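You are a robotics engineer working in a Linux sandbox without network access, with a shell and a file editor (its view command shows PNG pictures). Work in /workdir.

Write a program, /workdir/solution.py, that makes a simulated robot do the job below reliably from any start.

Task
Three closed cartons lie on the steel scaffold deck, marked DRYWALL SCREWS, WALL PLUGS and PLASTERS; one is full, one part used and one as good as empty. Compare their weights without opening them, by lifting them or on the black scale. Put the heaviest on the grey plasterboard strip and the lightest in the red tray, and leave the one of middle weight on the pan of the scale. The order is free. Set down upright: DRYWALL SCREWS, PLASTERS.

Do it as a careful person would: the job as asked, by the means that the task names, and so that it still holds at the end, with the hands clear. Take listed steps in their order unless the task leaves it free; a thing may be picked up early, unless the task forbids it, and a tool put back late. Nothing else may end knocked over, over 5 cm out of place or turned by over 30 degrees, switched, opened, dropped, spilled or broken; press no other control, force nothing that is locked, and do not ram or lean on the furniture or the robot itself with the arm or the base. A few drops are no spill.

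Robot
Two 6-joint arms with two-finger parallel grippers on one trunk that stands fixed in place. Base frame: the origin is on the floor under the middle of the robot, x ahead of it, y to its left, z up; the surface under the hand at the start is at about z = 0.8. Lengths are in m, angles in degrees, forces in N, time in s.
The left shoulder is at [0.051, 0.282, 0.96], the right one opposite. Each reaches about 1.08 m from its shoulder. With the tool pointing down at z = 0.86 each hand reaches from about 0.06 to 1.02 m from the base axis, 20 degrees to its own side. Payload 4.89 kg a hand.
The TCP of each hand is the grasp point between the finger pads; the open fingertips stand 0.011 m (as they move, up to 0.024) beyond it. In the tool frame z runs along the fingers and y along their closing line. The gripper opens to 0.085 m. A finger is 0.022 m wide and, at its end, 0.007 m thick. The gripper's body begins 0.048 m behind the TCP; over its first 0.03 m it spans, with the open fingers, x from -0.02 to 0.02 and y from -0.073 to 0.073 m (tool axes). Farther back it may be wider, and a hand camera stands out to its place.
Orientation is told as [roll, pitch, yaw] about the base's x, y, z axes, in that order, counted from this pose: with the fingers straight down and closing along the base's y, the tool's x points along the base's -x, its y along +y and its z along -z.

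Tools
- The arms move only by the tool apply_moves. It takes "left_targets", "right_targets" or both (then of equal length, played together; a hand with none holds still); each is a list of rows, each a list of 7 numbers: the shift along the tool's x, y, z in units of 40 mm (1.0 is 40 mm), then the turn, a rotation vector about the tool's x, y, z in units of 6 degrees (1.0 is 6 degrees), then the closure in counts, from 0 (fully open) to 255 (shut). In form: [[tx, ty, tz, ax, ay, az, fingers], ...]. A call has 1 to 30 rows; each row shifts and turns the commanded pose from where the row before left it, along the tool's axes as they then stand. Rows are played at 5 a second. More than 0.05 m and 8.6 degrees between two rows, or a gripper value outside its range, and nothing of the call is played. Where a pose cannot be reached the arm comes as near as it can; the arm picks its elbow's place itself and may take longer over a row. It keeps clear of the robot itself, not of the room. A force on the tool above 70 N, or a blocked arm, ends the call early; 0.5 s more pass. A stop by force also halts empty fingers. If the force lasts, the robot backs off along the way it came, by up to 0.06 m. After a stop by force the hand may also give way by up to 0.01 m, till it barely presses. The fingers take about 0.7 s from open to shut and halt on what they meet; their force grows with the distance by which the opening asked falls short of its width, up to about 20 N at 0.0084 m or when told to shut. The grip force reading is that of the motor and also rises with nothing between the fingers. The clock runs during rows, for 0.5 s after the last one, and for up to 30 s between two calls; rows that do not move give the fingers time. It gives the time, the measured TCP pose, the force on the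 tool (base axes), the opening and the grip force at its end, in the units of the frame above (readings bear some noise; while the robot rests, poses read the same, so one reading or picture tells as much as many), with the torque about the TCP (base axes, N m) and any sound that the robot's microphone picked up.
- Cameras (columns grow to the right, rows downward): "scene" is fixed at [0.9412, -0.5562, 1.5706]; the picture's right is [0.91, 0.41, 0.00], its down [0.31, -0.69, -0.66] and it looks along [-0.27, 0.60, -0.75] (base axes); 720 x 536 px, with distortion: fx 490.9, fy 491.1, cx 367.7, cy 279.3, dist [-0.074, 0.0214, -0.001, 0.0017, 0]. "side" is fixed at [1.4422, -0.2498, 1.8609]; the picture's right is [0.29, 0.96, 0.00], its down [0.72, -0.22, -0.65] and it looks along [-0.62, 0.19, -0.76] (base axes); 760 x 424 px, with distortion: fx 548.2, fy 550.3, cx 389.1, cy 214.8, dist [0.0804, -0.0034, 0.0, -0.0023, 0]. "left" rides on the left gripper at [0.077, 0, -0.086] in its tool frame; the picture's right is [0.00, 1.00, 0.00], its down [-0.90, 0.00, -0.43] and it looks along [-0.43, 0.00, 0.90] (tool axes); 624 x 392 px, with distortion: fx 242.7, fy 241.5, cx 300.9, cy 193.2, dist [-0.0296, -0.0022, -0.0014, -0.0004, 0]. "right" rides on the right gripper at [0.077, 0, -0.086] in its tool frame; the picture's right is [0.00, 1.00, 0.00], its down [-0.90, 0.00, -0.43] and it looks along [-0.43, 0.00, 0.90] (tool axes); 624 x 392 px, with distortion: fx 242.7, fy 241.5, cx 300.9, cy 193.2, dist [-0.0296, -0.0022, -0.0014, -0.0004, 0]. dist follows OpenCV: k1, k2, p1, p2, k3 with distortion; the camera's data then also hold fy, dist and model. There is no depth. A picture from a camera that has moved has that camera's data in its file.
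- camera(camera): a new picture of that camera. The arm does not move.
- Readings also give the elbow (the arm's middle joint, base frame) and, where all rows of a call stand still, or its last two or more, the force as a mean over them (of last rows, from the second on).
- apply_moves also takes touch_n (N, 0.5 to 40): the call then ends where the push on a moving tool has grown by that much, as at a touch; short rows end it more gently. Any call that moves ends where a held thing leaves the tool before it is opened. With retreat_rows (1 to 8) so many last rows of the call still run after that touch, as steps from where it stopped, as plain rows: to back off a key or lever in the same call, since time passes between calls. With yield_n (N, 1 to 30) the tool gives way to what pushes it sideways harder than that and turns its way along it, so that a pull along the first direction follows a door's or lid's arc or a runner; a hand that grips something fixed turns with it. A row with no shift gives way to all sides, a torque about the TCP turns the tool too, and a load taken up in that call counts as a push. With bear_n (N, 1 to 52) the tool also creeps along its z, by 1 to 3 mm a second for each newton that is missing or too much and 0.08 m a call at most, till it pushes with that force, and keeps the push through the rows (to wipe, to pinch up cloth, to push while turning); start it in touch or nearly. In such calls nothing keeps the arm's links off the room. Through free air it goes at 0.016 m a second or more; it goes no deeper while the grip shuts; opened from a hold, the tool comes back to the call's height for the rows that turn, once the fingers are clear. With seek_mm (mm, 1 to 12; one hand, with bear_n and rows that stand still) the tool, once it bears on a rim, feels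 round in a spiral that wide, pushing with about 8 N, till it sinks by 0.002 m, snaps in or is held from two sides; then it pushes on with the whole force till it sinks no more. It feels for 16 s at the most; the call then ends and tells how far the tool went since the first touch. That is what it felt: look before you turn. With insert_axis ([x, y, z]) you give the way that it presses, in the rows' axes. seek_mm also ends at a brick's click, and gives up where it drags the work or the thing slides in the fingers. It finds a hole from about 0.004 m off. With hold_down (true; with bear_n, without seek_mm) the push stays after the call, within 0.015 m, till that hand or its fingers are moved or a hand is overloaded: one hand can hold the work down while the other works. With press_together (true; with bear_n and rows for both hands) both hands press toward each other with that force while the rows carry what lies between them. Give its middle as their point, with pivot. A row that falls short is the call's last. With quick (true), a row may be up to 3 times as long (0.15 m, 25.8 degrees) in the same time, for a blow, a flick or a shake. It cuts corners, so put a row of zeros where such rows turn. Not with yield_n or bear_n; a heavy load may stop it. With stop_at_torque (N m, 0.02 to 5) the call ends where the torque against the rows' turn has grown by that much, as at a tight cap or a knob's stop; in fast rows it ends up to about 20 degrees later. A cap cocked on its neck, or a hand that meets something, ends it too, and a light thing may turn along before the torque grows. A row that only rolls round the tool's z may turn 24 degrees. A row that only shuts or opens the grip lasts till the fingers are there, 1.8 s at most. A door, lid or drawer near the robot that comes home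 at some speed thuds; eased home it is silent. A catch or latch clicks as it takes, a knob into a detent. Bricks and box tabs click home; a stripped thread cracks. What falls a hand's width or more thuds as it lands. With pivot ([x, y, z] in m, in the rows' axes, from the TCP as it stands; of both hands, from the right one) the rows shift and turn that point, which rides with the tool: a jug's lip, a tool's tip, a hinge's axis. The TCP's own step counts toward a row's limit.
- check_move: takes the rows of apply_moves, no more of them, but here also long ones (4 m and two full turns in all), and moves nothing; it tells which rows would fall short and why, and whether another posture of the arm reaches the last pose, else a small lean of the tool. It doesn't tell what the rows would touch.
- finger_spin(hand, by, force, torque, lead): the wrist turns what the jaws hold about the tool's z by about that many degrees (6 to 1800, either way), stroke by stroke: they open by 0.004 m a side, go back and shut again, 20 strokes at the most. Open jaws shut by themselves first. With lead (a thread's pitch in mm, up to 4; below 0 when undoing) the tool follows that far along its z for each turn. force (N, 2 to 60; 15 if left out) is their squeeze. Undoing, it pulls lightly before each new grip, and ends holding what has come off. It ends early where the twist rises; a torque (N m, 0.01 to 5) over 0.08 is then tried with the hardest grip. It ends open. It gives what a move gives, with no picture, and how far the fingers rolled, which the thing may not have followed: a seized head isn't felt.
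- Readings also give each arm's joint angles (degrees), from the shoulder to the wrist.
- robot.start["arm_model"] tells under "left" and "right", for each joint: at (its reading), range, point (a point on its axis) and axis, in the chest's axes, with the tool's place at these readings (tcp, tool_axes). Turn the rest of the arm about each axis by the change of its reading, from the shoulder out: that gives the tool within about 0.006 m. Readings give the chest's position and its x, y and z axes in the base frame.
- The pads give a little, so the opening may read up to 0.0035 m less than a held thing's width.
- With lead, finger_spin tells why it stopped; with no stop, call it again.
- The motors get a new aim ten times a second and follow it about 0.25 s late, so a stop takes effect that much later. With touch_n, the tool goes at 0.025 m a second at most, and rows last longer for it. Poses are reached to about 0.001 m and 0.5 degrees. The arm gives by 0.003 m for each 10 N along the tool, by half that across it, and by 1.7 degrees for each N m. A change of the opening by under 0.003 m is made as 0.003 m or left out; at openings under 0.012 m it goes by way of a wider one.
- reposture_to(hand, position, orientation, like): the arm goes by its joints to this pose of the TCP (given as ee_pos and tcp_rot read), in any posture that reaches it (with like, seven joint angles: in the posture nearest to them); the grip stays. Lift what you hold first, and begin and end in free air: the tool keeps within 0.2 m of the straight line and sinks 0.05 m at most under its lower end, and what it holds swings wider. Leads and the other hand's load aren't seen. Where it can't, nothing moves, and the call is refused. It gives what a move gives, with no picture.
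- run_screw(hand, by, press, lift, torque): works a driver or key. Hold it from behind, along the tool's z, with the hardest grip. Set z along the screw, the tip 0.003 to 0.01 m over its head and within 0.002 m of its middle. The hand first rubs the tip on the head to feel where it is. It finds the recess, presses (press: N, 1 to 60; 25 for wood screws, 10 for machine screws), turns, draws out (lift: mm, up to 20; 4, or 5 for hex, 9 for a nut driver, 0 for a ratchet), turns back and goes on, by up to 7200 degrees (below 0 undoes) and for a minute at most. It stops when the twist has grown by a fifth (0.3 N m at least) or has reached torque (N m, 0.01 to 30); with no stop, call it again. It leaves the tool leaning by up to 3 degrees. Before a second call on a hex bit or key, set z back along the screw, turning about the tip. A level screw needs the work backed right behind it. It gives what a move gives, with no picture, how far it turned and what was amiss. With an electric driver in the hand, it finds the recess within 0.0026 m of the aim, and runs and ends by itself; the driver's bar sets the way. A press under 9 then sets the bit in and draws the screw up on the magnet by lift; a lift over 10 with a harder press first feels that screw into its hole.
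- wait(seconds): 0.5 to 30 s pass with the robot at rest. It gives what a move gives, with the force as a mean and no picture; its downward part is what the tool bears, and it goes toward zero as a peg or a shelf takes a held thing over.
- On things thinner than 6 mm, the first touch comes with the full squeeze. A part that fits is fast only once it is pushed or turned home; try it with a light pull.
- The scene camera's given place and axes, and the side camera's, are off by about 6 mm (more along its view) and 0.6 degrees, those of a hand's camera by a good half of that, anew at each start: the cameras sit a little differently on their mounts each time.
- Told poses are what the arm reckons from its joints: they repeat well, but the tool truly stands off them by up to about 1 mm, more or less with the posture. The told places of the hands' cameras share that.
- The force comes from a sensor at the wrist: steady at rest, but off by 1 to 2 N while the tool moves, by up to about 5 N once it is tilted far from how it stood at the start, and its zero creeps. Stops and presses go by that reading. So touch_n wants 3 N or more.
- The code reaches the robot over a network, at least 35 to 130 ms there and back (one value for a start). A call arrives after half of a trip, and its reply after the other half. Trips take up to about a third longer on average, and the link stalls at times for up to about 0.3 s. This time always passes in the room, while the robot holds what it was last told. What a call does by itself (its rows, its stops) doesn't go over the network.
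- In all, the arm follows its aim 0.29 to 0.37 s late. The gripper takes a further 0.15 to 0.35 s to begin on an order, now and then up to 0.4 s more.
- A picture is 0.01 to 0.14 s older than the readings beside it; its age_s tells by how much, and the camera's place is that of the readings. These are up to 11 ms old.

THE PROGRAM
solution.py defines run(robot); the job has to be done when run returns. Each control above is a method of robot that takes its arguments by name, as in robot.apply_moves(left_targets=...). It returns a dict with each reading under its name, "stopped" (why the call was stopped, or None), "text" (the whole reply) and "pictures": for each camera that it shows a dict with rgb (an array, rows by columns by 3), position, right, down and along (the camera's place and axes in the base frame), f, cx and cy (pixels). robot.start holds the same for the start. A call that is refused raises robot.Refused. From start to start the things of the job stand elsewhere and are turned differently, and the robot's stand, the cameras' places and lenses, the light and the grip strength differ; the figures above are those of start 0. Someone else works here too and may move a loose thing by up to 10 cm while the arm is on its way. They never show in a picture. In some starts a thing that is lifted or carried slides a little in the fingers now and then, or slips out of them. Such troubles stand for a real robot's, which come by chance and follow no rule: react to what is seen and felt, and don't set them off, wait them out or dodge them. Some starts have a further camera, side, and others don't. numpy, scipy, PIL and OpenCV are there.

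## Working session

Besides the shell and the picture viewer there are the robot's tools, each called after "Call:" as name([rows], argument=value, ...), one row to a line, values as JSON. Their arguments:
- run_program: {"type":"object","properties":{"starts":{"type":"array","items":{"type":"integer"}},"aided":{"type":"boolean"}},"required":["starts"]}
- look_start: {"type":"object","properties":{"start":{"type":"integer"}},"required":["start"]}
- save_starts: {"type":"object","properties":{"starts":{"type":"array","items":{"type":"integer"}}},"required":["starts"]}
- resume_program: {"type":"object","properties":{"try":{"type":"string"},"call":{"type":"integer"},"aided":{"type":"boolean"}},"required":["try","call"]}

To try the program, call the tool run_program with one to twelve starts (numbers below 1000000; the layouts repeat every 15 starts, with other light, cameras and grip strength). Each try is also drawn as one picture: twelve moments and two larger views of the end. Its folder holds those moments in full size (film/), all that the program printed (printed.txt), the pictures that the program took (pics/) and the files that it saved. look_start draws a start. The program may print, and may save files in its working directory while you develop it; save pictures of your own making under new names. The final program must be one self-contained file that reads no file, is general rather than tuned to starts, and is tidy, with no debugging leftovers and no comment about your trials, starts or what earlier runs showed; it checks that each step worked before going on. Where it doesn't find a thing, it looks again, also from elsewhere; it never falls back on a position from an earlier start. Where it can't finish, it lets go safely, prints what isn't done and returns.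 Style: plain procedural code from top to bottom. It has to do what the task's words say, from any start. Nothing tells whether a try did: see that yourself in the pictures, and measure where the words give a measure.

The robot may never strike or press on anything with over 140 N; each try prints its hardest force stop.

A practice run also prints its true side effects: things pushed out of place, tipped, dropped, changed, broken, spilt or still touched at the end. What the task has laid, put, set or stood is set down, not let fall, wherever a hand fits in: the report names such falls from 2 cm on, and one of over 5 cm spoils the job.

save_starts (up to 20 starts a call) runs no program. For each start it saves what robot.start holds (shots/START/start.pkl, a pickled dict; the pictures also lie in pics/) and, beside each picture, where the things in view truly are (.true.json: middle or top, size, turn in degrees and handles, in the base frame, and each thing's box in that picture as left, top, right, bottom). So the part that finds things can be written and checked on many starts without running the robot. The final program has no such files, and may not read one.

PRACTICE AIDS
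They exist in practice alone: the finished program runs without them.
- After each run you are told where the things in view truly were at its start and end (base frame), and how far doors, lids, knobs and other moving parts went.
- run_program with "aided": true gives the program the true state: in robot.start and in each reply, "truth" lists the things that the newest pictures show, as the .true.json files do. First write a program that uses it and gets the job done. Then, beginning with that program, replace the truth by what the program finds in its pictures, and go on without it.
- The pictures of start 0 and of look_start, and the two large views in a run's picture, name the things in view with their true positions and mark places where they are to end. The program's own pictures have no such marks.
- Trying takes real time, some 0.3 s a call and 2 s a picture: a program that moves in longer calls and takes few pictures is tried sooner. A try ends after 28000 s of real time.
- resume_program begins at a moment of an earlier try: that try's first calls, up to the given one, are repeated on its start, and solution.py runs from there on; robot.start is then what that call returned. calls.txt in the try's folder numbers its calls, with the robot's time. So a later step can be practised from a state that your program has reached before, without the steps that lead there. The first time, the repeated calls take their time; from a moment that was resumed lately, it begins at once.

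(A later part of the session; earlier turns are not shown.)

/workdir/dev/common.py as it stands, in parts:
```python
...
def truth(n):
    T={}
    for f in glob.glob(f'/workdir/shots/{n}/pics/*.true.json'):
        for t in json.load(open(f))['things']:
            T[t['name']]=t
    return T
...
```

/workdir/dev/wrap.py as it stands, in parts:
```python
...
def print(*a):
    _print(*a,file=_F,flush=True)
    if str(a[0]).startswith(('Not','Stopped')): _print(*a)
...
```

```bash
cd /workdir/dev; sed -n 760,1100p main.py
```

```text
        opening = min(width + 0.014, FULL_OPENING)
        grasps = pose_of(np.column_stack([ahead, closing, up]) @ turn('y', lean) @ TOOL_DOWN,
                         np.outer(along, ahead) + np.outer(height / 2 - overlap + finger_length(width), up))
        tools = carton @ grasps
        rooms = gripper_room(S, name, tools, opening)
        costs = (np.abs(lean) / 15 + 50 * np.abs(along) + 50 * (OVERLAPS[0] - overlap) + crowding(rooms)
                 + AWKWARD_COST * (opening - width < 0.008) + np.abs(angles_of(tools)[:, 2]) / 400)
        if is_tipped(carton):  # held far from its middle, it would swing in the fingers when turned
            costs += 300 * np.maximum(np.linalg.norm(grasps[:, :3, 3], axis=1) - 0.03, 0)
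        for failed in S.failed_grasps:
            offsets = tools[:, :3, 3] - failed[:3, 3]
            costs += 2 * alike(tools, failed, 0.006, 10)
            costs += 3 * (np.linalg.norm(offsets[:, :2], axis=1) < 0.04) * (offsets[:, 2] < -0.003)
        costs[distance_to(name, np.eye(4), placed(grasps, gripper_shape(opening)[1])).min(1) < 0.008] = np.inf
        for hand in SIDE:
            for k in np.flatnonzero(np.isfinite(costs) & usable(name, hand, carton, grasps)):
                options.append(SimpleNamespace(name=name, hand=hand, grasp=grasps[k], width=width, opening=opening,
                                               room=rooms[k], cost=costs[k] + 0.2 * (hand != S.last_hand)))
    return sorted(options, key=lambda option: option.cost)


def free_goals(S, name, poses, costs):
    """Those resting poses that keep clear of the other things, with their costs."""
    points = placed(poses, carton_shape(name))
    floors = points[..., 2].min(1, keepdims=True)
    points[..., 2] = np.maximum(points[..., 2], floors + 0.012)
    keep = room_around(S, name, points) > 0.006
    return poses[keep], costs[keep]


def middle_of(S, place):
    return at_height(S.things[place] @ pose_of(position=(0, PAN_OFFSET * (place == SCALE), 0)), floor_of(place))


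def goals_on(S, name, place):
    """Upright poses on a place, squared with it and near its middle."""
    yaws, along = lattice((0, 180) if place == STRIP else (0, 90, 180, 270),
                          np.linspace(-0.8, 0.8, 9) * TOLERANCE[place][0]).T
    poses = middle_of(S, place) @ pose_of(turn('z', yaws), np.outer(along, (1, 0, 0)) + SIZE[name] * (0, 0, 0.5))
    return free_goals(S, name, poses, 60 * np.abs(along))


def goals_on_deck(S, name, attitudes):
    """Poses on the bare deck, within the span of the things first seen on it and in reach of both arms."""
    spots = lattice(*(np.arange(low, high, 0.02) for low, high in zip(S.span.min(0), S.span.max(0))), [DECK + 0.14])
    inside = np.array([cv2.pointPolygonTest(S.span, (x, y), True) for x, y, _ in spots])
    keep = np.all([inside > -0.02] + [within_reach(hand, tool_pose(spots)) for hand in SIDE], 0)
    turned = np.concatenate([headings(30) @ attitude for attitude in attitudes])
    poses = pose_of(turned[:, None], spots[keep]).reshape(-1, 4, 4)
    poses = at_height(poses, DECK + half_height(name, poses))
    poses, costs = free_goals(S, name, poses, np.tile(20 * np.maximum(0.07 - inside[keep], 0), len(turned)))
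    cartons = [distance_to(other, pose, placed(poses, carton_shape(name))).min(1)
               for other, pose in S.things.items() if other != name and other in CARTONS]
    return poses, costs + 100 * np.maximum(0.04 - np.min(cartons + [np.ones(len(poses))], 0), 0)


def best_goal(S, option, start, goals):
    """The cheapest of the goals to which this grasp can bring the carton, as (cost, pose)."""
    poses, costs = goals
    keep = usable(option.name, option.hand, poses, option.grasp) if len(poses) else []
    if not np.any(keep):
        return np.inf, None
    poses, tools = poses[keep], poses[keep] @ option.grasp
    costs = (costs[keep] + np.abs(angles_of(tools) - angles_of(start @ option.grasp)).sum(1) / 300
             + np.linalg.norm(poses[:, :3, 3] - start[:3, 3], axis=1))
    few = np.argsort(costs)[:40]
    costs = costs[few] + crowding(gripper_room(S, option.name, tools[few], option.opening))
    return costs.min(), poses[few[costs.argmin()]] if np.isfinite(costs.min()) else None


def plan(S, name, goals, place=None):
    """The cheapest grasp and goal for moving a carton, or None. Passing over other cartons costs extra."""
    best, start = None, S.things[name]
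    for option in grasp_options(S, name):
        if best and option.cost >= best.cost:
            break
        cost, goal = best_goal(S, option, start, goals)
        if option.cost + cost < (best.cost if best else np.inf):
            best = SimpleNamespace(**{**vars(option), 'cost': option.cost + cost, 'goal': goal, 'place': place,
                                      'is_detour': False})
    if best:
        way = np.linspace(start[:3, 3], best.goal[:3, 3], 12)
        best.cost += sum(2 * (distance_to(other, pose, way).min() < SIZE[name][0] / 2)
                         for other, pose in S.things.items() if other in CARTONS and other != name)
    return best


def stands_in(S, name, place):
    if name not in S.things or place not in S.things or name in S.unsettled:
        return False
    local = np.linalg.inv(middle_of(S, place)) @ S.things[name]
    offset = local[:3, 3] - SIZE[name] * (0, 0, 0.5)
    return local[2, 2] > 0.99 and np.all(np.abs(offset) < (*TOLERANCE[place], 0.01))


def destinations(S):
    return dict(zip(sorted(S.weights, key=S.weights.get, reverse=True), PLACES)) if len(S.weights) == 3 else {}


def detours(S, name, extra_cost):
    """Moves to a free spot on the deck. A tipped carton is turned upright there, or on end as a first step."""
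    pose, jobs = S.things[name], []
    stages = [[np.eye(3)]]
    if is_tipped(pose):
        stages += [[turn('y', 90), turn('y', -90)], [laid_flat(pose)[0][:3, :3]]]
    for stage, attitudes in enumerate(stages if S.detours[name] < MOST_DETOURS else []):
        job = plan(S, name, goals_on_deck(S, name, attitudes))
        if job:
            job.cost += DETOUR_COST * (1 + S.detours[name]) + 7 * stage + extra_cost
            job.is_detour = True
            jobs.append(job)
    return jobs


def next_job(S):
    """What to move next: weigh, else deliver, else bring a carton into better reach or out of the way."""
    known = [name for name in CARTONS if name in S.things]
    if len(S.weights) < 3:
        pending = [name for name in known if name not in S.weights]
        jobs = [plan(S, name, (S.things[name][None], np.zeros(1))) for name in pending if name not in S.unsettled]
    else:
        wanted = {name: place for name, place in destinations(S).items() if name in known and place in S.things}
        pending = [name for name, place in wanted.items() if not stands_in(S, name, place)]
        jobs = [plan(S, name, goals_on(S, name, wanted[name]), wanted[name]) for name in pending]
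    if all(job.cost > DETOUR_COST for job in jobs if job):
        for name in known:
            shape = placed(S.things[name], carton_shape(name))
            if any(distance_to(other, S.things[other], shape).min() < 0.05 for other in pending):
                jobs += detours(S, name, 3 * (name not in pending))
    return min(filter(None, jobs), key=lambda job: job.cost, default=None)


# ---------------------------------------------------------------- handling a carton

def backed_off(tool, by):
    """The pose that much higher along the faces that the fingers close on."""
    way = (0, 0, 1) - tool[2, 1] * tool[:3, 1]
    return shifted(tool, by * way / way[2])


def approach(S, job):
    """Brings the open fingers just over the carton and measures it twice. True if the planned grasp still suits."""
    hand, name = job.hand, job.name
    go_to_station(S, 'left' if hand == 'right' else 'right', PARKED)
    S.opening[hand], S.last_hand = FULL_OPENING, hand
    for close in (False, True):
        expected = S.things[name]
        tool = expected @ job.grasp
        if close:
            S.opening[hand] = job.opening
            top = expected[2, 3] + half_height(name, expected)
            arrived = move(S, hand, backed_off(tool, top + 0.032 - tool[2, 3]), 0.02, touch=6)
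        else:
            arrived = travel(S, hand, shifted(tool, (0, 0, 0.07)))
        if not (arrived and look_closely(S, hand, name)):
            survey(S)
            return False
        if not alike(S.things[name], expected, *((0.005, 4) if close else (0.012, 8))):
            return False
    return gripper_room(S, name, S.things[name] @ job.grasp, job.opening) > min(job.room, LEAST_ROOM) - 0.0015


def take_hold(S, job):
    """Closes the fingers gently on the carton. True if they have it."""
    hand = job.hand
    tool = S.things[job.name] @ job.grasp
    move(S, hand, backed_off(tool, tool_of(S.now, hand)[2, 3] - tool[2, 3]), 0.01)
    move(S, hand, tool, 0.003, touch=5)
    if not alike(tool_of(S.now, hand), tool, 0.005, 3):
        S.failed_grasps += [tool, tool_of(S.now, hand)]
        return False
    job.empty_load = load_on(S, hand)
    set_jaws(S, hand, job.width - GENTLE_SQUEEZE)
    if not holding(S, hand) or abs(S.now[hand + '_width'] - job.width) > 0.005:
        S.failed_grasps.append(tool)
        return False
    S.held = job
    return True


def lift_and_weigh(S, job):
    """Lifts the carton, gripping no harder than its weight needs. True if it hangs freely, so the weight is good."""
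    hand = job.hand
    move_up(S, hand, 0.005, 0.005)
    first_feel = load_on(S, hand) - job.empty_load
    if max(first_feel, S.weights.get(job.name, 0)) > 2:
        force, squeeze = S.now[hand + '_grasp_force'], S.now[hand + '_width'] - S.opening[hand]
        further = np.clip(0.001 + squeeze * (FIRM_GRIP / max(force, 1) - 1), 0.003, 0.009)
        set_jaws(S, hand, S.opening[hand] - further)
    # The short move down shows that nothing bears the carton, and leaves the sensor lagging as in the empty reading.
    hangs = move_up(S, hand, 0.028, 0.01) and move_up(S, hand, -0.007, 0.004, touch=3.5)
    weight = load_on(S, hand) - job.empty_load
    if not (hangs and holding(S, hand) and weight > first_feel / 2 - 1.5):
        return False
    S.weights[job.name] = weight
    return True


def lower(S, hand, target):
    """Lowers the held carton until it rests, expecting that with the tool at the target. Gives how much higher."""
    def height():
        return tool_of(S.now, hand)[2, 3] - target[2, 3]
    if holding(S, hand) and height() > 0.017:
        move(S, hand, shifted(target, (0, 0, 0.015)), 0.005, touch=3.5)
    before = np.inf
    while holding(S, hand) and 0.006 < height() < before - 0.003:  # a slide in the fingers also feels like a touch
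        before = height()
        move(S, hand, shifted(target, (0, 0, -0.03)), 0.002, touch=3.5)
    return height()


def let_go(S, hand, opening):
    set_jaws(S, hand, opening)
    S.held = None
    tool = tool_of(S.now, hand)
    move(S, hand, backed_off(tool, 0.065), 0.02)


def carry(S, job):
    """Brings the held carton over its goal, and follows the place if that has been moved. True if it is there."""
    hand, origin, cameras = job.hand, S.things[job.name], [*S.fixed_cameras, job.hand]
    for checked in range(3):
        if job.goal is None or not (travel(S, hand, job.goal @ job.grasp) and holding(S, hand)):
            return False
        if checked == 2 or not (job.place and new_places(S, views_of(S, take_pictures(S, cameras)), [job.place])):
            return True
        if not travel(S, hand, origin @ job.grasp):  # out of the cameras' way, to measure the place
            return False
        S.things.update(new_places(S, views_of(S, take_pictures(S, cameras)), [job.place]))
        job.goal = best_goal(S, job, origin, goals_on(S, job.name, job.place))[1]


def set_down(S, job):
    """Carries the carton to its goal and rests it there. True if it rests at about the right height."""
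    return carry(S, job) and -0.01 < lower(S, job.hand, job.goal @ job.grasp) < 0.03 and holding(S, job.hand)


def put_back(S, job):
    """Rests the held carton where it was. True if it rests at about the right height."""
    hand, target = job.hand, S.things[job.name] @ job.grasp
    if holding(S, hand) and not alike(at_height(tool_of(S.now, hand), target[2, 3]), target, 0.005, 3):
        if not travel(S, hand, target):
            target = at_height(tool_of(S.now, hand), DECK + 0.04)
    return -0.01 < lower(S, hand, target) < 0.03 and holding(S, hand)


def do_job(S, job):
    """Takes and weighs a carton, brings it to its goal or else puts it back, and checks that it stands there."""
    name, rests = job.name, False
    if not approach(S, job):
        return
    if take_hold(S, job):
        weighed = lift_and_weigh(S, job)
        if weighed and (job.is_detour or job.place and job.place == destinations(S)[name]) and set_down(S, job):
            S.things[name], rests = job.goal, True
            S.unsettled.discard(name)
            S.detours[name] += job.is_detour
        else:
            rests = put_back(S, job) and name not in S.unsettled
        if not rests:
            S.unsettled.add(name)
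    let_go(S, job.hand, job.opening)
    if not (rests and stands_upright(S.things, name) and look_closely(S, job.hand, name)):
        survey(S)


def run(robot):
    S = SimpleNamespace(robot=robot, now=robot.start, things={}, weights={}, mounts={}, held=None, last_hand='right',
                        unsettled=set(), failed_grasps=[], detours=dict.fromkeys(CARTONS, 0),
                        opening=dict.fromkeys(SIDE, FULL_OPENING),
                        fixed_cameras=[camera for camera in robot.start['pictures'] if camera not in SIDE])
    try:
        survey(S)
        middles = [pose[:2, 3] for pose in S.things.values()] or [WORK_MIDDLE[:2]]
        S.span = cv2.convexHull(np.float32(middles))[:, 0]
        for _ in range(MOST_JOBS):
            job = next_job(S)
            if job is None:
                survey(S)
                job = next_job(S)
            if job is None:
                break
            do_job(S, job)
    except (robot.Refused, RuntimeError) as trouble:
        print('Stopped early:', trouble)
        if S.held:
            lower(S, S.held.hand, at_height(tool_of(S.now, S.held.hand), DECK + 0.04))
            let_go(S, S.held.hand, S.held.opening)

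    for name in [*CARTONS, *PLACES]:
        place = destinations(S).get(name)
        if name not in S.things:
            print(f'Not done: {name} was not found')
        elif name in CARTONS and place is None:
            print(f'Not done: {name} is not sorted, as not all cartons were weighed')
        elif name in CARTONS:
            outcome = 'Done' if stands_in(S, name, place) else 'Not done'
            print(f'{outcome}: {name} ({max(S.weights[name], 0):.1f} N) to the {place}')
```

```bash
cd /workdir/dev; cat mk.sh wrap.py scen.py rl.py tr.sh; echo ------; cat t5.py; echo -----; cat t12.py; echo ----; cat t14.py; echo ----; cat t15.py; ls /workdir/runs
```

```text
#!/bin/bash
cd /workdir/dev; if [ "$1" = final ]; then cp main.py ../solution.py; else cat main.py wrap.py $2 > ../solution.py; fi; python3 -m py_compile ../solution.py; rm -rf ../__pycache__


# ---- development wrapper
import pickle, time as _time
_NAME={SCREWS:'drywall screw box',PLUGS:'wall plug box',PLASTERS:'plaster box',STRIP:'plasterboard strip',SCALE:'bench scale',TRAY:'reject tray'}
_F=open('trace.txt','w'); _print=print
def print(*a):
    _print(*a,file=_F,flush=True)
    if str(a[0]).startswith(('Not','Stopped')): _print(*a)
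_T={}; _S=[None]; _LOG=[]; _N=[0]
def _note(r,what):
    for t in r.get('truth',[]) or []:
        for n,k in _NAME.items():
            if t['name']==k:
                old=_T.get(n); S=_S[0]
                if old and not (S and S.held and S.held.name==n) and (np.linalg.norm(np.subtract(old['centre'],t['centre']))>.004 or abs((old['yaw']-t['yaw']+180)%360-180)>3):
                    print('   !! moved',n,old['centre'],old['yaw'],'->',t['centre'],t['yaw'],t['tilt'],what)
                _T[n]=t
class _Proxy:
    def __init__(s,robot): s._r=robot; s.start=robot.start; s.Refused=robot.Refused; _LOG.append(('start',{},robot.start)); _note(robot.start,'start')
    def __getattr__(s,k):
        def f(**kw):
            r=getattr(s._r,k)(**kw); _LOG.append((k,kw,r)); _N[0]+=1; _note(r,k)
            if k!='camera':
                S=_S[0]; h='left' if 'left_targets' in kw else 'right' if 'right_targets' in kw else S.last_hand; ex=''
                if S and S.held and S.held.name in _T:
                    t=_T[S.held.name]; tool=tool_of(r,S.held.hand); c=tool@np.linalg.inv(S.held.grasp)
                    ex='held %s tilt %s'%(np.round(1000*tool[:3,:3].T@(np.array(t['centre'])-c[:3,3])),t['tilt'])
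                import sys; fr=sys._getframe(1); names=[]
                while fr and len(names)<3: names.append(fr.f_code.co_name); fr=fr.f_back
                print(' ',_N[0],r['time_s'],h[0],'<'.join(n for n in names if n[0]!='_'),r[h+'_ee_pos'],r[h+'_tcp_rot'],'F',r[h+'_ft_force'],'w',r[h+'_width'],r[h+'_grasp_force'],ex,(r['stopped'] or '')[:70],[l[:150] for l in r['text'].split('\n') if ':' not in l or 'sound' in l or 'short' in l or 'reach' in l] or '')
            return r
        return f
def _err(S,names):
    out=[]
    for n in names:
        if n not in S.things: out.append(n[:6]+' MISSING')
        elif n in _T:
            p=S.things[n]; t=_T[n]; per=180 if n in (STRIP,TRAY) else 360
            out.append('%s %s y%.1f t%.0f/%s'%(n[:6],np.round(1000*(p[:3,3]-t['centre']),1),(np.degrees(np.arctan2(p[1,0],p[0,0]))-t['yaw']+per/2)%per-per/2,np.degrees(np.arccos(np.clip(p[2,2],-1,1))),t['tilt']))
        else: out.append('%s at %s up %s'%(n[:6],np.round(S.things[n][:3,3],3),np.round(S.things[n][2,:3],2)))
    return ' | '.join(out)
def _wrap(name,after):
    f=globals()[name]
    def _g(S,*a,**k):
        _S[0]=S; t0=_time.process_time(); r=f(S,*a,**k); m=after(S,r,*a)
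        if m: print(name.upper(),m,'%.1fs'%(_time.process_time()-t0))
        return r
    globals()[name]=_g
_wrap('survey',lambda S,r:_err(S,SIZE))
_wrap('look_closely',lambda S,r,h,n:'%s %s'%(r,_err(S,[n]+[c for c in CARTONS if c!=n])))
_wrap('new_places',lambda S,r,v,names:'MOVED %s'%{k:np.round(p[:2,3],3) for k,p in r.items()} if r and all(k in S.things for k in r) else '')
_wrap('next_job',lambda S,j:'None' if j is None else '%s %s -> %s goal %s tool %s cost %.2f grasp %s room %.4f'%(j.name,j.hand,j.place,np.round(j.goal[:3,3],3),np.round(angles_of(j.goal@j.grasp)),j.cost,np.round(j.grasp[:3,3],3),gripper_room(S,j.name,S.things[j.name]@j.grasp,j.opening)))
_wrap('lower',lambda S,r,*a:'%.4f'%r)
_wrap('approach',lambda S,r,*a:'' if r else 'False')
_wrap('take_hold',lambda S,r,*a:'' if r else 'False')
_wrap('set_down',lambda S,r,*a:'' if r else 'False')
_wrap('put_back',lambda S,r,*a:'' if r else 'False')
_wrap('lift_and_weigh',lambda S,r,j:'%s weighs %.1f'%(j.name[:6],S.weights[j.name]) if r else 'False')
_run=run
def run(robot):
    try: _run(_Proxy(robot))
    finally:
        if type(robot).__name__!='Replay':
            for k,kw,r in _LOG:
                for p in r.get('pictures',{}).values(): p['rgb']=cv2.imencode('.png',np.asarray(p['rgb']))[1]
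            pickle.dump([(k,kw,dict(r)) for k,kw,r in _LOG],open('log.pkl','wb'))

# ---- scenarios (practice only): leave a carton tipped or leaning, then let the program recover
import os,re
_SIG={0: [0.676, -0.043], 1: [0.64, 0.02], 2: [0.489, 0.012], 3: [0.613, 0.02], 4: [0.609, -0.078], 5: [0.558, 0.021], 6: [0.68, -0.061], 7: [0.678, 0.023], 8: [0.514, 0.026], 9: [0.566, -0.026], 10: [0.526, -0.067], 11: [0.624, -0.051], 12: [0.603, -0.026], 13: [0.615, -0.007], 14: [0.591, 0.01]}
_next=next_job; _done=[False]
def _scenario(S):
    name,kind=_SCEN[min(_SIG,key=lambda n:np.linalg.norm(np.subtract(_SIG[n],_T[SCREWS]['centre'][:2])))]
    job=plan(S,name,(S.things[name][None],np.zeros(1)))
    while not approach(S,job): job=plan(S,name,(S.things[name][None],np.zeros(1)))
    assert take_hold(S,job) and lift_and_weigh(S,job); S.weights.pop(name,None)
    p=S.things[name]; h=job.hand
    if kind[0]=='roll':
        goal=shifted(p@pose_of(turn('x',kind[1])),(0,0,0.035))
    elif kind[0]=='on':
        _,other,dx,dy,yaw=kind
        goal=S.things[other]@pose_of(turn('z',yaw),(dx,dy,SIZE[other][2]/2+SIZE[name][2]/2))
        if not within_reach(h,goal@job.grasp): goal=goal@pose_of(turn('z',180))
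    elif kind[0]=='tip':
        _,other,dx,dy,dz,roll=kind
        goal=pose_of(p[:3,:3]@turn('x',roll),S.things[other][:3,3]+(dx,dy,dz))
        if not within_reach(h,goal@job.grasp): goal=pose_of(p[:3,:3]@turn('x',-roll),goal[:3,3])
    travel(S,h,goal@job.grasp)
    if kind[0]!='on': move(S,h,goal@job.grasp,0.01,touch=4)
    else: lower(S,h,goal@job.grasp)
    S.unsettled.add(name); let_go(S,h,FULL_OPENING); print('SCENARIO set',name,kind); survey(S)
def next_job(S):
    if not _done[0]:
        _done[0]=True; _scenario(S)
    return _next(S)
_SCEN={5:(SCREWS,('roll',52)),11:(SCREWS,('roll',-52)),3:(PLUGS,('on',SCALE,-0.10,0.02,90)),8:(SCREWS,('on',STRIP,0,-0.052,0)),
       0:(PLASTERS,('on',TRAY,0.0,0.085,90)),7:(PLUGS,('on',SCREWS,0.0,0.0,0))}
_SCEN.update({2:(PLASTERS,('tip',TRAY,0,0,0.05,50)),7:(PLUGS,('roll',56)),12:(PLASTERS,('tip',STRIP,-0.04,0.0,0.08,45))})
"""offline access to a run's log"""
import pickle, cv2, numpy as np
from common import Rz
from main import *
NAME={SCREWS:'drywall screw box',PLUGS:'wall plug box',PLASTERS:'plaster box',STRIP:'plasterboard strip',SCALE:'bench scale',TRAY:'reject tray'}
np.set_printoptions(precision=3,suppress=True,linewidth=200)
def load_log(run):
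    L=pickle.load(open(f'/workdir/runs/{run}/log.pkl','rb'))
    for k,kw,r in L:
        for p in r.get('pictures',{}).values():
            if p['rgb'].ndim<3: p['rgb']=cv2.imdecode(p['rgb'],1)
        if k=='camera': r.update({a:b for a,b in last.items() if a not in r and a not in('truth','pictures')})
        else: last=r
    return L
def truths(L,upto):
    T={}
    for k,kw,r in L[:upto+1]:
        for t in r.get('truth',[]) or []:
            for n,v in NAME.items():
                if t['name']==v: T[n]=t
    return T
def true_things(L,upto):
    return {n:pose_of(Rz(t['yaw']),t['centre']) for n,t in truths(L,upto).items()}
def state(L):
    S=SimpleNamespace(things={},weights={},mounts={},held=None,last_hand='right',unsettled=set(),failed_grasps=[],opening=dict.fromkeys(SIDE,FULL_OPENING))
    for hand in SIDE:
        own=[(r['pictures'][hand],r) for k,kw,r in L[:10] if k in('start','camera') and hand in r['pictures'] and (k=='start' or kw['camera']==hand)]
        S.mounts[hand]=mount_error([(make_view(p),tool_of(r,hand)) for p,r in own])
    return S
def view_at(S,L,i):
    k,kw,r=L[i]; assert k=='camera',k
    return views_of(S,[(kw['camera'],r['pictures'][kw['camera']],r)])[0]
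def tilt(p): return np.degrees(np.arccos(np.clip(p[2,2],-1,1)))
#!/bin/bash
# short digest of runs
for d in "$@"; do echo "== $d"; grep -E "!!|weighs|NEXT|False|stopped in|Not|Stopped|MISSING|MOVED|\['" $d/trace.txt | grep -v "UPDATE_PLACES False" | grep -v "move<lower" | grep -v "NEXT_JOB None" | sed 's/ grasp .*room/ room/; s/DRYWALL //; s/NEXT_JOB //; s/plasterboard //' | cut -c1-200; done
------
from common import *
import main as M, time
from main import *
NAME={SCREWS:'drywall screw box',PLUGS:'wall plug box',PLASTERS:'plaster box',STRIP:'plasterboard strip',SCALE:'bench scale',TRAY:'reject tray'}
np.set_printoptions(precision=3,suppress=True)
for n in range(15):
    T=truth(n); things={}
    for k,v in NAME.items():
        t=T[v]; things[k]=pose_of(Rz(t['yaw']),[*t['centre'][:2],DECK+SIZE[k][2]/2])
    S=SimpleNamespace(things=things,weights={},held=None,last_hand='right',unsettled=set(),failed_grasps=[],detours=dict.fromkeys(CARTONS,0))
    S.span=cv2.convexHull(np.float32([p[:2,3] for p in things.values()]))[:,0]
    print('layout',n); t0=time.time()
    for i in range(12):
        j=next_job(S)
        if j is None: break
        a=angles_of(S.things[j.name]@j.grasp); b=angles_of(j.goal@j.grasp)
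        mv=np.linalg.norm(j.goal-S.things[j.name])>1e-6
        print('   %-6s %-5s %-6s'%(j.name[:6],j.hand,(j.place or ('SPOT' if mv else 'weigh'))[:6]),'cost %.1f room %.0f along %.0f depth %.0f lean %.0f yaw %.0f->%.0f'%(j.cost,1000*gripper_room(S,j.name,S.things[j.name]@j.grasp,j.opening),1000*j.grasp[0,3],1000*(SIZE[j.name][2]/2-j.grasp[2,3]),a[1],a[2],b[2]),(np.linalg.inv(middle_of(S,j.place))@j.goal)[:2,3] if j.place else j.goal[:2,3] if mv else '') if (mv or j.cost>.5) else None
        S.weights[j.name]={SCREWS:10,PLUGS:5,PLASTERS:0}[j.name]; S.things[j.name]=j.goal; S.last_hand=j.hand; S.detours[j.name]+=j.is_detour
    print('   done',[bool(stands_in(S,c,p)) for c,p in destinations(S).items()],'%.1fs'%(time.time()-t0))
-----
"""find_fallen on logged surveys"""
from rl import *
from t10 import surveys
import main as M, sys, time
CASES=[('009_start45',1,PLASTERS),('009_start45',2,PLASTERS),('009_start45',4,PLASTERS),('009_start50',1,SCREWS),('009_start50',3,SCREWS),('009_start50',5,SCREWS),('009_start50',6,SCREWS),('009_start50',7,SCREWS),
 ('009_start50',8,SCREWS),('009_start50',9,SCREWS),('009_start50',10,SCREWS),('009_start50',12,SCREWS),('009_start52',1,PLUGS),('009_start52',2,PLUGS),('009_start53',1,SCREWS),('009_start63',1,PLUGS),('009_start63',2,PLUGS),
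 ('008_start39',3,PLASTERS),('008_start39',4,PLASTERS),('008_start39',5,PLASTERS),('008_start39',2,PLASTERS),('009_start41',1,SCREWS)]
import os
if not os.path.exists('cases.pkl'):
    out=[];cache={}
    for run,k,name in CASES:
        if run not in cache:
            L=load_log(run); S=state(L); sv=surveys(L); idx=sv[0]; T=true_things(L,idx[-1]); views=[view_at(S,L,i) for i in idx]
            for v in views:
                if v.camera not in SIDE:
                    S.mounts[v.camera]=np.mean([T[n][:3,3]-s.pose[:3,3] for n in CARTONS for s in [sighting(T,v,n,T[n])] if s],0)
            cache={run:(L,S,sv)}
        L,S,sv=cache[run]; idx=sv[k]
        out.append((run,k,name,S.mounts,[(L[i][1]['camera'],L[i][2]['pictures'][L[i][1]['camera']],{a:b for a,b in L[i][2].items() if a!='pictures'}) for i in idx],true_things(L,idx[-1]),truths(L,idx[-1])))
    pickle.dump(out,open('cases.pkl','wb'))
cases=pickle.load(open('cases.pkl','rb'))
_bs=M.best_supported; last=[None]
def bs(s,*a):
    r=_bs(s,*a); last[0]=r; return r
M.best_supported=bs
if __name__=='__main__':
  for run,k,name,mounts,pics,things,T in cases[int(sys.argv[1])::2]:
    S=SimpleNamespace(mounts=mounts,held=None); views=views_of(S,pics)
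    others={n:p for n,p in things.items() if n!=name}
    for n in CARTONS:
        if n!=name:
            for v in views: hide_bands(v,n,things[n])
    t0=time.time(); p=find_fallen(others,views,name)
    msg='None' if p is None else '%s t%.0f/%d'%(np.round(1000*(p[:3,3]-T[name]['centre'])),tilt(p),T[name]['tilt'])
    det='' if p is None else ' '.join('%s:%s'%(v.camera[:2],','.join('%.2f/%d'%(l[0],s[0]*a) for f in faces_of(name,32) for a in [pixel_area(v,f,p)] for l,s in [correlation(v,f,p[None])] if a*s[0]>150)) for v in views)
    print(run[4:],k,name[:6],msg,[round(s.evidence) for s in last[0]],det,'%.0fs'%(time.time()-t0),flush=True)
----
from rl import *
import main as M
L=load_log('011_start45'); S=state(L); idx=[i for i,(k,kw,r) in enumerate(L) if k=='camera' and 32<=i<=72]
T=true_things(L,72); views=[view_at(S,L,i) for i in idx]; name=PLASTERS; c=T[name][:3,3]
others={n:p for n,p in T.items() if n!=name}
for v in views:
    for n in (SCREWS,PLUGS): hide_bands(v,n,T[n])
att=np.concatenate([headings(5)@turn('y',a) for a in (90,-90)])
hv=[v for v in views if v.camera in SIDE]
P=pose_of(att,c); sc=[sum(evidence_for(v,name,p,0.5) for v in hv) for p in P]; p=refine(hv,name,P[np.argmax(sc)],range(6),(16,32)); print(p,c)
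attitudes = np.concatenate([headings(10) @ turn(axis, angle) for axis, angle in (('x', 0), ('x', 90), ('x', -90), ('x', 180), ('y', 90), ('y', -90))])
for i,v in zip(idx,views):
    print(i,v.camera,['%.2f/%d'%(l[0],s[0]*a) for f in faces_of(name,32) for a in [pixel_area(v,f,p)] for l,s in [correlation(v,f,p[None])] if a*s[0]>150],len(band_points(v,name,WORK_MIDDLE,WORK_RADIUS)),end=' | ')
    for g in carton_guesses(v,name,WORK_MIDDLE,WORK_RADIUS,attitudes):
        if np.linalg.norm(g[:3,3]-c)<0.06:
            q=refine([v], name, refine([v], name, g, (0, 1, 2, 5), (16,)), range(6), (32,))
            print('%d,%d° e%.0f'%(1000*np.linalg.norm(q[:3,3]-c),np.degrees(Rotation.from_matrix(q[:3,:3].T@p[:3,:3]).magnitude()),evidence_for(v,name,q)),end='; ')
    print()
----
"""in-carry place checks: scores without and with a (pretended) move"""
from rl import *
import glob,os,sys
rng=np.random.default_rng(0)
runs=sorted(os.path.basename(os.path.dirname(p)) for p in glob.glob('../runs/*/log.pkl') if os.path.basename(os.path.dirname(p))[:3] in('007','008','011','009') and os.path.getsize(p)<9e7)
for run in runs[int(sys.argv[1])::2]:
    L=load_log(run); S=state(L); idx=[i for i,(k,kw,r) in enumerate(L[:12]) if k=='camera']; T=true_things(L,idx[-1])
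    for i in idx:
        v=view_at(S,L,i)
        if v.camera not in SIDE: S.mounts[v.camera]=np.mean([T[n][:3,3]-s.pose[:3,3] for n in CARTONS for s in [sighting(T,v,n,T[n])] if s],0)
    out=[]
    for i,(k,kw,r) in enumerate(L):
        if k=='camera' and kw['camera'] in SIDE and L[i-1][0]=='camera' and r[kw['camera']+'_grasp_force']>2.5:
            h=kw['camera']; ii=[j for j in (i-2,i-1,i) if L[j][0]=='camera']; T=true_things(L,i); tool=tool_of(r,h)
            name=min(CARTONS,key=lambda n:np.linalg.norm(T[n][:3,3]-tool[:3,3])); place=min(PLACES,key=lambda n:np.linalg.norm(T[n][:2,3]-tool[:2,3]))
            if np.linalg.norm(T[place][:2,3]-tool[:2,3])>0.05: continue
            S.held=SimpleNamespace(name=name,hand=h,grasp=np.linalg.inv(T[name])@tool); views=[view_at(S,L,j) for j in ii]; S.held=None
            for v in views:
                for n in CARTONS:
                    if n!=name: hide(v,placed(T[n],1.1*corners(n)))
            known=at_height(T[place],DECK+SIZE[place][2]/2); p,s=find_place(views,place,known[:3,3],0.13); s0=place_scores(views,place,known[None],16)[0]
            a=rng.uniform(0,7,8); moved=shifted(known,np.c_[np.cos(a),np.sin(a),0*a]*0.06); sm=place_scores(views,place,moved,16)
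            out.append('%s(%d) d%d %.2f/%.2f m%.2f'%(place[:3],len(ii),1000*np.linalg.norm(p[:2,3]-known[:2,3]),s,s0,sm.max()))
    print(run[4:],*out,sep=' | ',flush=True)
002_start0
003_start4
004_start1
004_start13
004_start4
004_start6
005_start20
005_start21
005_start22
005_start23
005_start24
005_start25
005_start26
005_start27
005_start28
005_start29
005_start30
005_start31
006_start32
006_start43
007_start34
007_start39
007_start42
007_start46
007_start47
007_start48
008_start39
008_start42
008_start46
009_start41
009_start45
009_start50
009_start52
009_start53
009_start63
010_start105
010_start106
010_start107
010_start108
010_start109
010_start110
011_start45
011_start50
011_start53
011_start62
011_start67
011_start72
```

View /workdir/start0/pics/000_scene.png

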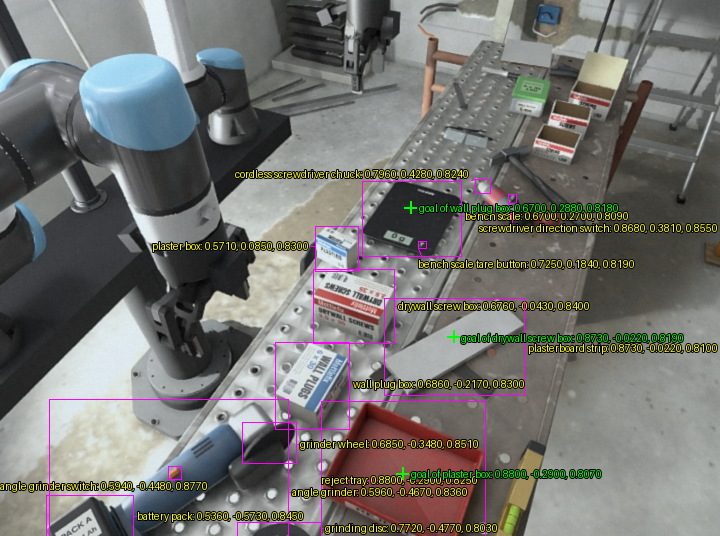

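```bash
cd /workdir/dev; cat common.py; python3 - <<'E'
from common import *
for n in (0,):
    T=truth(n)
    for k,t in T.items(): print(k,{a:b for a,b in t.items() if a not in('name','box')})
E
./tr.sh ../runs/011_start53 ../runs/011_start62 | cut -c1-220
```

```text
import pickle,json,glob,os,numpy as np,cv2
def load(n):
    return pickle.load(open(f'/workdir/shots/{n}/start.pkl','rb'))
def truth(n):
    T={}
    for f in glob.glob(f'/workdir/shots/{n}/pics/*.true.json'):
        for t in json.load(open(f))['things']:
            T[t['name']]=t
    return T
def project(pic,P):
    d=np.asarray(P,float)-pic['position']
    z=d@np.asarray(pic['along']); x=d@np.asarray(pic['right'])/z; y=d@np.asarray(pic['down'])/z
    k1,k2,p1,p2,k3=pic['dist']; r2=x*x+y*y; g=1+r2*(k1+r2*(k2+r2*k3))
    return np.stack([pic['cx']+pic['f']*(x*g+2*p1*x*y+p2*(r2+2*x*x)),pic['cy']+pic['fy']*(y*g+p1*(r2+2*y*y)+2*p2*x*y)],-1)
def rect(pic,o,u,v,nu,nv):
    a,b=np.meshgrid(np.arange(nu),np.arange(nv))
    uv=project(pic,np.array(o)+a[...,None]*np.array(u)+b[...,None]*np.array(v)).astype(np.float32)
    return cv2.remap(pic['rgb'],uv[...,0],uv[...,1],cv2.INTER_CUBIC)
def runpic(path):
    p=json.load(open(path[:-4]+'.json'))
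    for k in ('position','right','down','along','dist'): p[k]=np.array(p[k])
    p['rgb']=cv2.imread(path)[:,:,::-1].copy()
    return p
from scipy.spatial.transform import Rotation
def Rz(a): return Rotation.from_euler('z',a,degrees=True).as_matrix()
def records(run):
    fs=sorted(glob.glob(run+'/pics/*.png'))
    fs=[f for f in fs if not os.path.basename(f).startswith('000')]
    fs.sort(key=lambda f:int(os.path.basename(f).split('_')[0]))
    L=[json.loads(l) for l in open(run+'/truth.jsonl')]
    assert len(L)==len(fs),(len(L),len(fs))
    for l,f in zip(L,fs):
        assert f.endswith(l['cam']+'.png'); l['file']=f
    return L
drywall screw box {'centre': [0.676, -0.043, 0.84], 'size': [0.13, 0.075, 0.08], 'yaw': -178.0, 'tilt': 0, 'foot_top_z': [0.8, 0.88]}
plasterboard strip {'centre': [0.873, -0.022, 0.81], 'size': [0.27, 0.075, 0.012], 'yaw': -122.0, 'tilt': 1, 'foot_top_z': [0.8, 0.82]}
plaster box {'centre': [0.571, 0.085, 0.83], 'size': [0.08, 0.04, 0.06], 'yaw': 172.0, 'tilt': 0, 'foot_top_z': [0.8, 0.86]}
reject tray {'centre': [0.88, -0.29, 0.825], 'size': [0.2, 0.15, 0.05], 'yaw': 0.0, 'tilt': 0, 'foot_top_z': [0.8, 0.85]}
wall plug box {'centre': [0.686, -0.217, 0.83], 'size': [0.11, 0.075, 0.06], 'yaw': -90.0, 'tilt': 0, 'foot_top_z': [0.8, 0.86]}
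bench scale pan {'top': [0.67, 0.288, 0.818], 'size': [0.146, 0.14], 'yaw': 0.0}
grinder wheel {'centre': [0.685, -0.348, 0.851], 'moves': 'turns', 'axis': [0.92, -0.4, 0.0], 'pivot': [0.685, -0.348, 0.851], 'now': -0.0, 'shut_open': [0.0, 360.0]}
angle grinder switch {'centre': [0.594, -0.448, 0.877], 'handles': [[0.597, -0.449, 0.881]], 'moves': 'turns', 'axis': [-0.4, -0.92, 0.0], 'pivot': [0.591, -0.447, 0.87], 'now': -0.0, 'shut_open': [0.0, 60.0]}
angle grinder {'centre': [0.596, -0.467, 0.836], 'size': [0.344, 0.106, 0.072], 'yaw': 67.0, 'tilt': 0, 'foot_top_z': [0.799, 0.872]}
bench scale {'centre': [0.67, 0.27, 0.809], 'size': [0.17, 0.22, 0.018], 'yaw': 0.0, 'tilt': 0, 'foot_top_z': [0.8, 0.818]}
bench scale tare button {'centre': [0.725, 0.184, 0.819], 'handles': [[0.725, 0.184, 0.821]], 'moves': 'slides', 'axis': [0.0, 0.0, -1.0], 'now': -0.0, 'shut_open': [0.0, 0.002]}
grinding disc {'centre': [0.772, -0.477, 0.803], 'size': [0.115, 0.112, 0.006], 'yaw': 30.0, 'tilt': 0, 'foot_top_z': [0.8, 0.806]}
battery pack {'centre': [0.536, -0.573, 0.845], 'size': [0.07, 0.1, 0.05], 'yaw': 67.0, 'tilt': 0, 'foot_top_z': [0.82, 0.87]}
pack A catch {'centre': [0.516, -0.622, 0.844], 'handles': [[0.514, -0.626, 0.864]], 'moves': 'turns', 'axis': [-0.92, 0.4, 0.0], 'pivot': [0.52, -0.61, 0.85], 'now': -0.0, 'shut_open': [0.0, 28.0]}
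cordless screwdriver chuck {'centre': [0.796, 0.428, 0.824], 'moves': 'turns', 'axis': [-0.81, 0.58, 0.0], 'pivot': [0.807, 0.42, 0.824], 'now': -0.0, 'shut_open': [0.0, 360.0]}
screwdriver direction switch {'centre': [0.868, 0.381, 0.855], 'handles': [[0.87, 0.383, 0.859]], 'moves': 'turns', 'axis': [0.81, -0.58, 0.0], 'pivot': [0.866, 0.378, 0.848], 'now': -0.0, 'shut_open': [0.0, 60.0]}
== ../runs/011_start53
LIFT_AND_WEIGH DRYWAL weighs 11.1 0.0s
   !! moved SCREWS [0.82, -0.003, 0.855] -121.0 -> [0.837, -0.012, 0.85] -121.0 10 apply_moves
WALL PLUGS right -> None goal [ 0.492 -0.152  0.83 ] tool [0. 0. 5.] cost 0.01 room 0.0145 0.0s
LIFT_AND_WEIGH WALL P weighs 5.1 0.0s
PLASTERS right -> None goal [0.515 0.146 0.83 ] tool [0. 0. 9.] cost 0.02 room 0.0158 0.0s
LIFT_AND_WEIGH PLASTE weighs 0.4 0.0s
SCREWS right -> None goal [0.672 0.018 0.84 ] tool [  0. -15.  60.] cost 11.36 room 0.0277 0.2s
   !! moved strip [0.773, 0.029, 0.81] -122.0 -> [0.766, 0.031, 0.81] -122.0 1 apply_moves
  94 186.7 r move<move_up<lift_and_weigh [0.838, -0.0137, 0.8929] [9.3, -13.3, 56.0] F [0.8, -0.5, 0.9] w 0.0744 13.8 held [ 8. -0. 32.] tilt 10 stopped in row 4 (right hand): the force on the tool ch
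LIFT_AND_WEIGH False 0.0s
PUT_BACK False 0.0s
SCREWS right -> None goal [0.672 0.018 0.84 ] tool [  0. -15.  60.] cost 11.35 room 0.0277 0.2s
LIFT_AND_WEIGH DRYWAL weighs 10.8 0.0s
   !! moved strip [0.765, 0.032, 0.81] -122.0 -> [0.749, 0.048, 0.81] -125.0 1 apply_moves
  125 255.2 r move<travel<carry [0.8317, -0.0121, 0.9477] [9.7, -13.1, 56.0] F [0.1, -0.1, 0.2] w 0.0691 0.1 held [ 26. -10.  90.] tilt 3 stopped in row 6 (right hand): the held thing left the tool; t
SET_DOWN False 0.0s
PUT_BACK False 0.0s
NEW_PLACES MOVED {'strip': array([0.744, 0.045])} 0.9s
SCREWS right -> strip goal [0.744 0.045 0.856] tool [ 0.  0. 54.] cost 0.25 room 0.0191 0.1s
LIFT_AND_WEIGH DRYWAL weighs 10.7 0.0s
NEW_PLACES MOVED {'strip': array([0.721, 0.074])} 0.2s
NEW_PLACES MOVED {'strip': array([0.72, 0.08])} 0.2s
PLASTERS right -> red tray goal [ 0.782 -0.242  0.835] tool [0. 0. 0.] cost 0.52 room 0.0158 0.1s
LIFT_AND_WEIGH PLASTE weighs 0.6 0.0s
WALL PLUGS left -> scale goal [0.573 0.341 0.848] tool [ 0.  0. -0.] cost 0.73 room 0.0145 0.0s
  214 414.1 l move<move_up<lift_and_weigh [0.494, -0.1553, 0.8654] [-0.3, -0.2, 4.7] F [-0.7, -1.1, -0.4] w 0.0736 25.8 held [ 1.  1. 35.] tilt 0 stopped in row 1 (left hand): the force on the tool ch
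LIFT_AND_WEIGH False 0.0s
PUT_BACK False 0.0s
WALL PLUGS left -> scale goal [0.573 0.341 0.848] tool [ 0.  0. -0.] cost 0.53 room 0.0145 0.0s
LIFT_AND_WEIGH WALL P weighs 4.4 0.0s
== ../runs/011_start62
LIFT_AND_WEIGH PLASTE weighs 0.5 0.0s
  25 51.4 r move<travel [0.469, 0.1479, 0.9576] [0.0, 0.2, 15.4] F [0.3, 0.2, 0.0] w 0.0368 0.0 held [-3. -2. 98.] tilt 0 stopped in row 6 (right hand): the held thing left the tool; the comma 
SCREWS right -> None goal [0.488 0.011 0.84 ] tool [  0.   0. -50.] cost 0.13 room 0.0345 0.0s
  53 134.7 r move<move_up<lift_and_weigh [0.4911, 0.0099, 0.8856] [0.1, 0.1, -50.3] F [0.8, 0.9, -8.2] w 0.0736 24.1 held [ 3. -2. 35.] tilt 0 stopped in row 2 (right hand): the force on the tool chan
LIFT_AND_WEIGH False 0.0s
PUT_BACK False 0.0s
WALL PLUGS right -> None goal [ 0.585 -0.137  0.83 ] tool [ 0.  0. 89.] cost 0.22 room 0.0145 0.0s
LIFT_AND_WEIGH WALL P weighs 4.6 0.0s
SCREWS right -> None goal [0.567 0.04  0.84 ] tool [  0.   0. -60.] cost 10.24 room 0.0345 0.6s
LIFT_AND_WEIGH DRYWAL weighs 10.9 0.0s
PLASTERS right -> None goal [0.587 0.18  0.83 ] tool [0. 0. 0.] cost 11.12 room 0.0152 0.4s
LIFT_AND_WEIGH PLASTE weighs 0.4 0.0s
SCREWS right -> strip goal [0.77  0.027 0.856] tool [ 0.  0. 59.] cost 0.75 room 0.0345 0.1s
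LIFT_AND_WEIGH DRYWAL weighs 10.8 0.0s
  147 333.4 r move<travel<carry [0.5665, 0.039, 0.9401] [0.0, -0.1, -60.3] F [0.4, 0.0, -0.6] w 0.064 0.0 held [ 2.  3. 90.] tilt 0 stopped in row 6 (right hand): the held thing left the tool; the com
SET_DOWN False 0.0s
PUT_BACK False 0.0s
SCREWS right -> strip goal [0.77  0.027 0.856] tool [ 0.  0. 59.] cost 0.70 room 0.0345 0.1s
LIFT_AND_WEIGH DRYWAL weighs 10.9 0.0s
WALL PLUGS left -> scale goal [0.57  0.338 0.848] tool [ 0.  0. 90.] cost 2.90 room 0.0145 0.1s
LIFT_AND_WEIGH WALL P weighs 4.6 0.0s
NEW_PLACES MOVED {'scale': array([0.59 , 0.321])} 0.5s
  207 461.2 l move<travel<carry [0.5804, -0.0585, 0.9216] [-0.3, -0.1, 89.3] F [0.3, 0.8, 0.1] w 0.0653 0.1 held [-76.   3.  92.] tilt 0 stopped in row 15 (left hand): the held thing left the tool; th
SET_DOWN False 0.7s
PUT_BACK False 0.0s
WALL PLUGS left -> scale goal [0.57  0.338 0.848] tool [  0.   0. -90.] cost 2.55 room 0.0145 0.1s
LIFT_AND_WEIGH WALL P weighs 4.8 0.0s
PLASTERS right -> red tray goal [ 0.785 -0.24   0.835] tool [0. 0. 1.] cost 3.47 room 0.0108 0.0s
LIFT_AND_WEIGH PLASTE weighs 0.3 0.0s
SET_DOWN False 0.5s
PUT_BACK False 0.1s
PLASTERS right -> red tray goal [ 0.785 -0.24   0.835] tool [0. 0. 1.] cost 3.27 room 0.0108 0.0s
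LIFT_AND_WEIGH PLASTE weighs 0.7 0.0s
```

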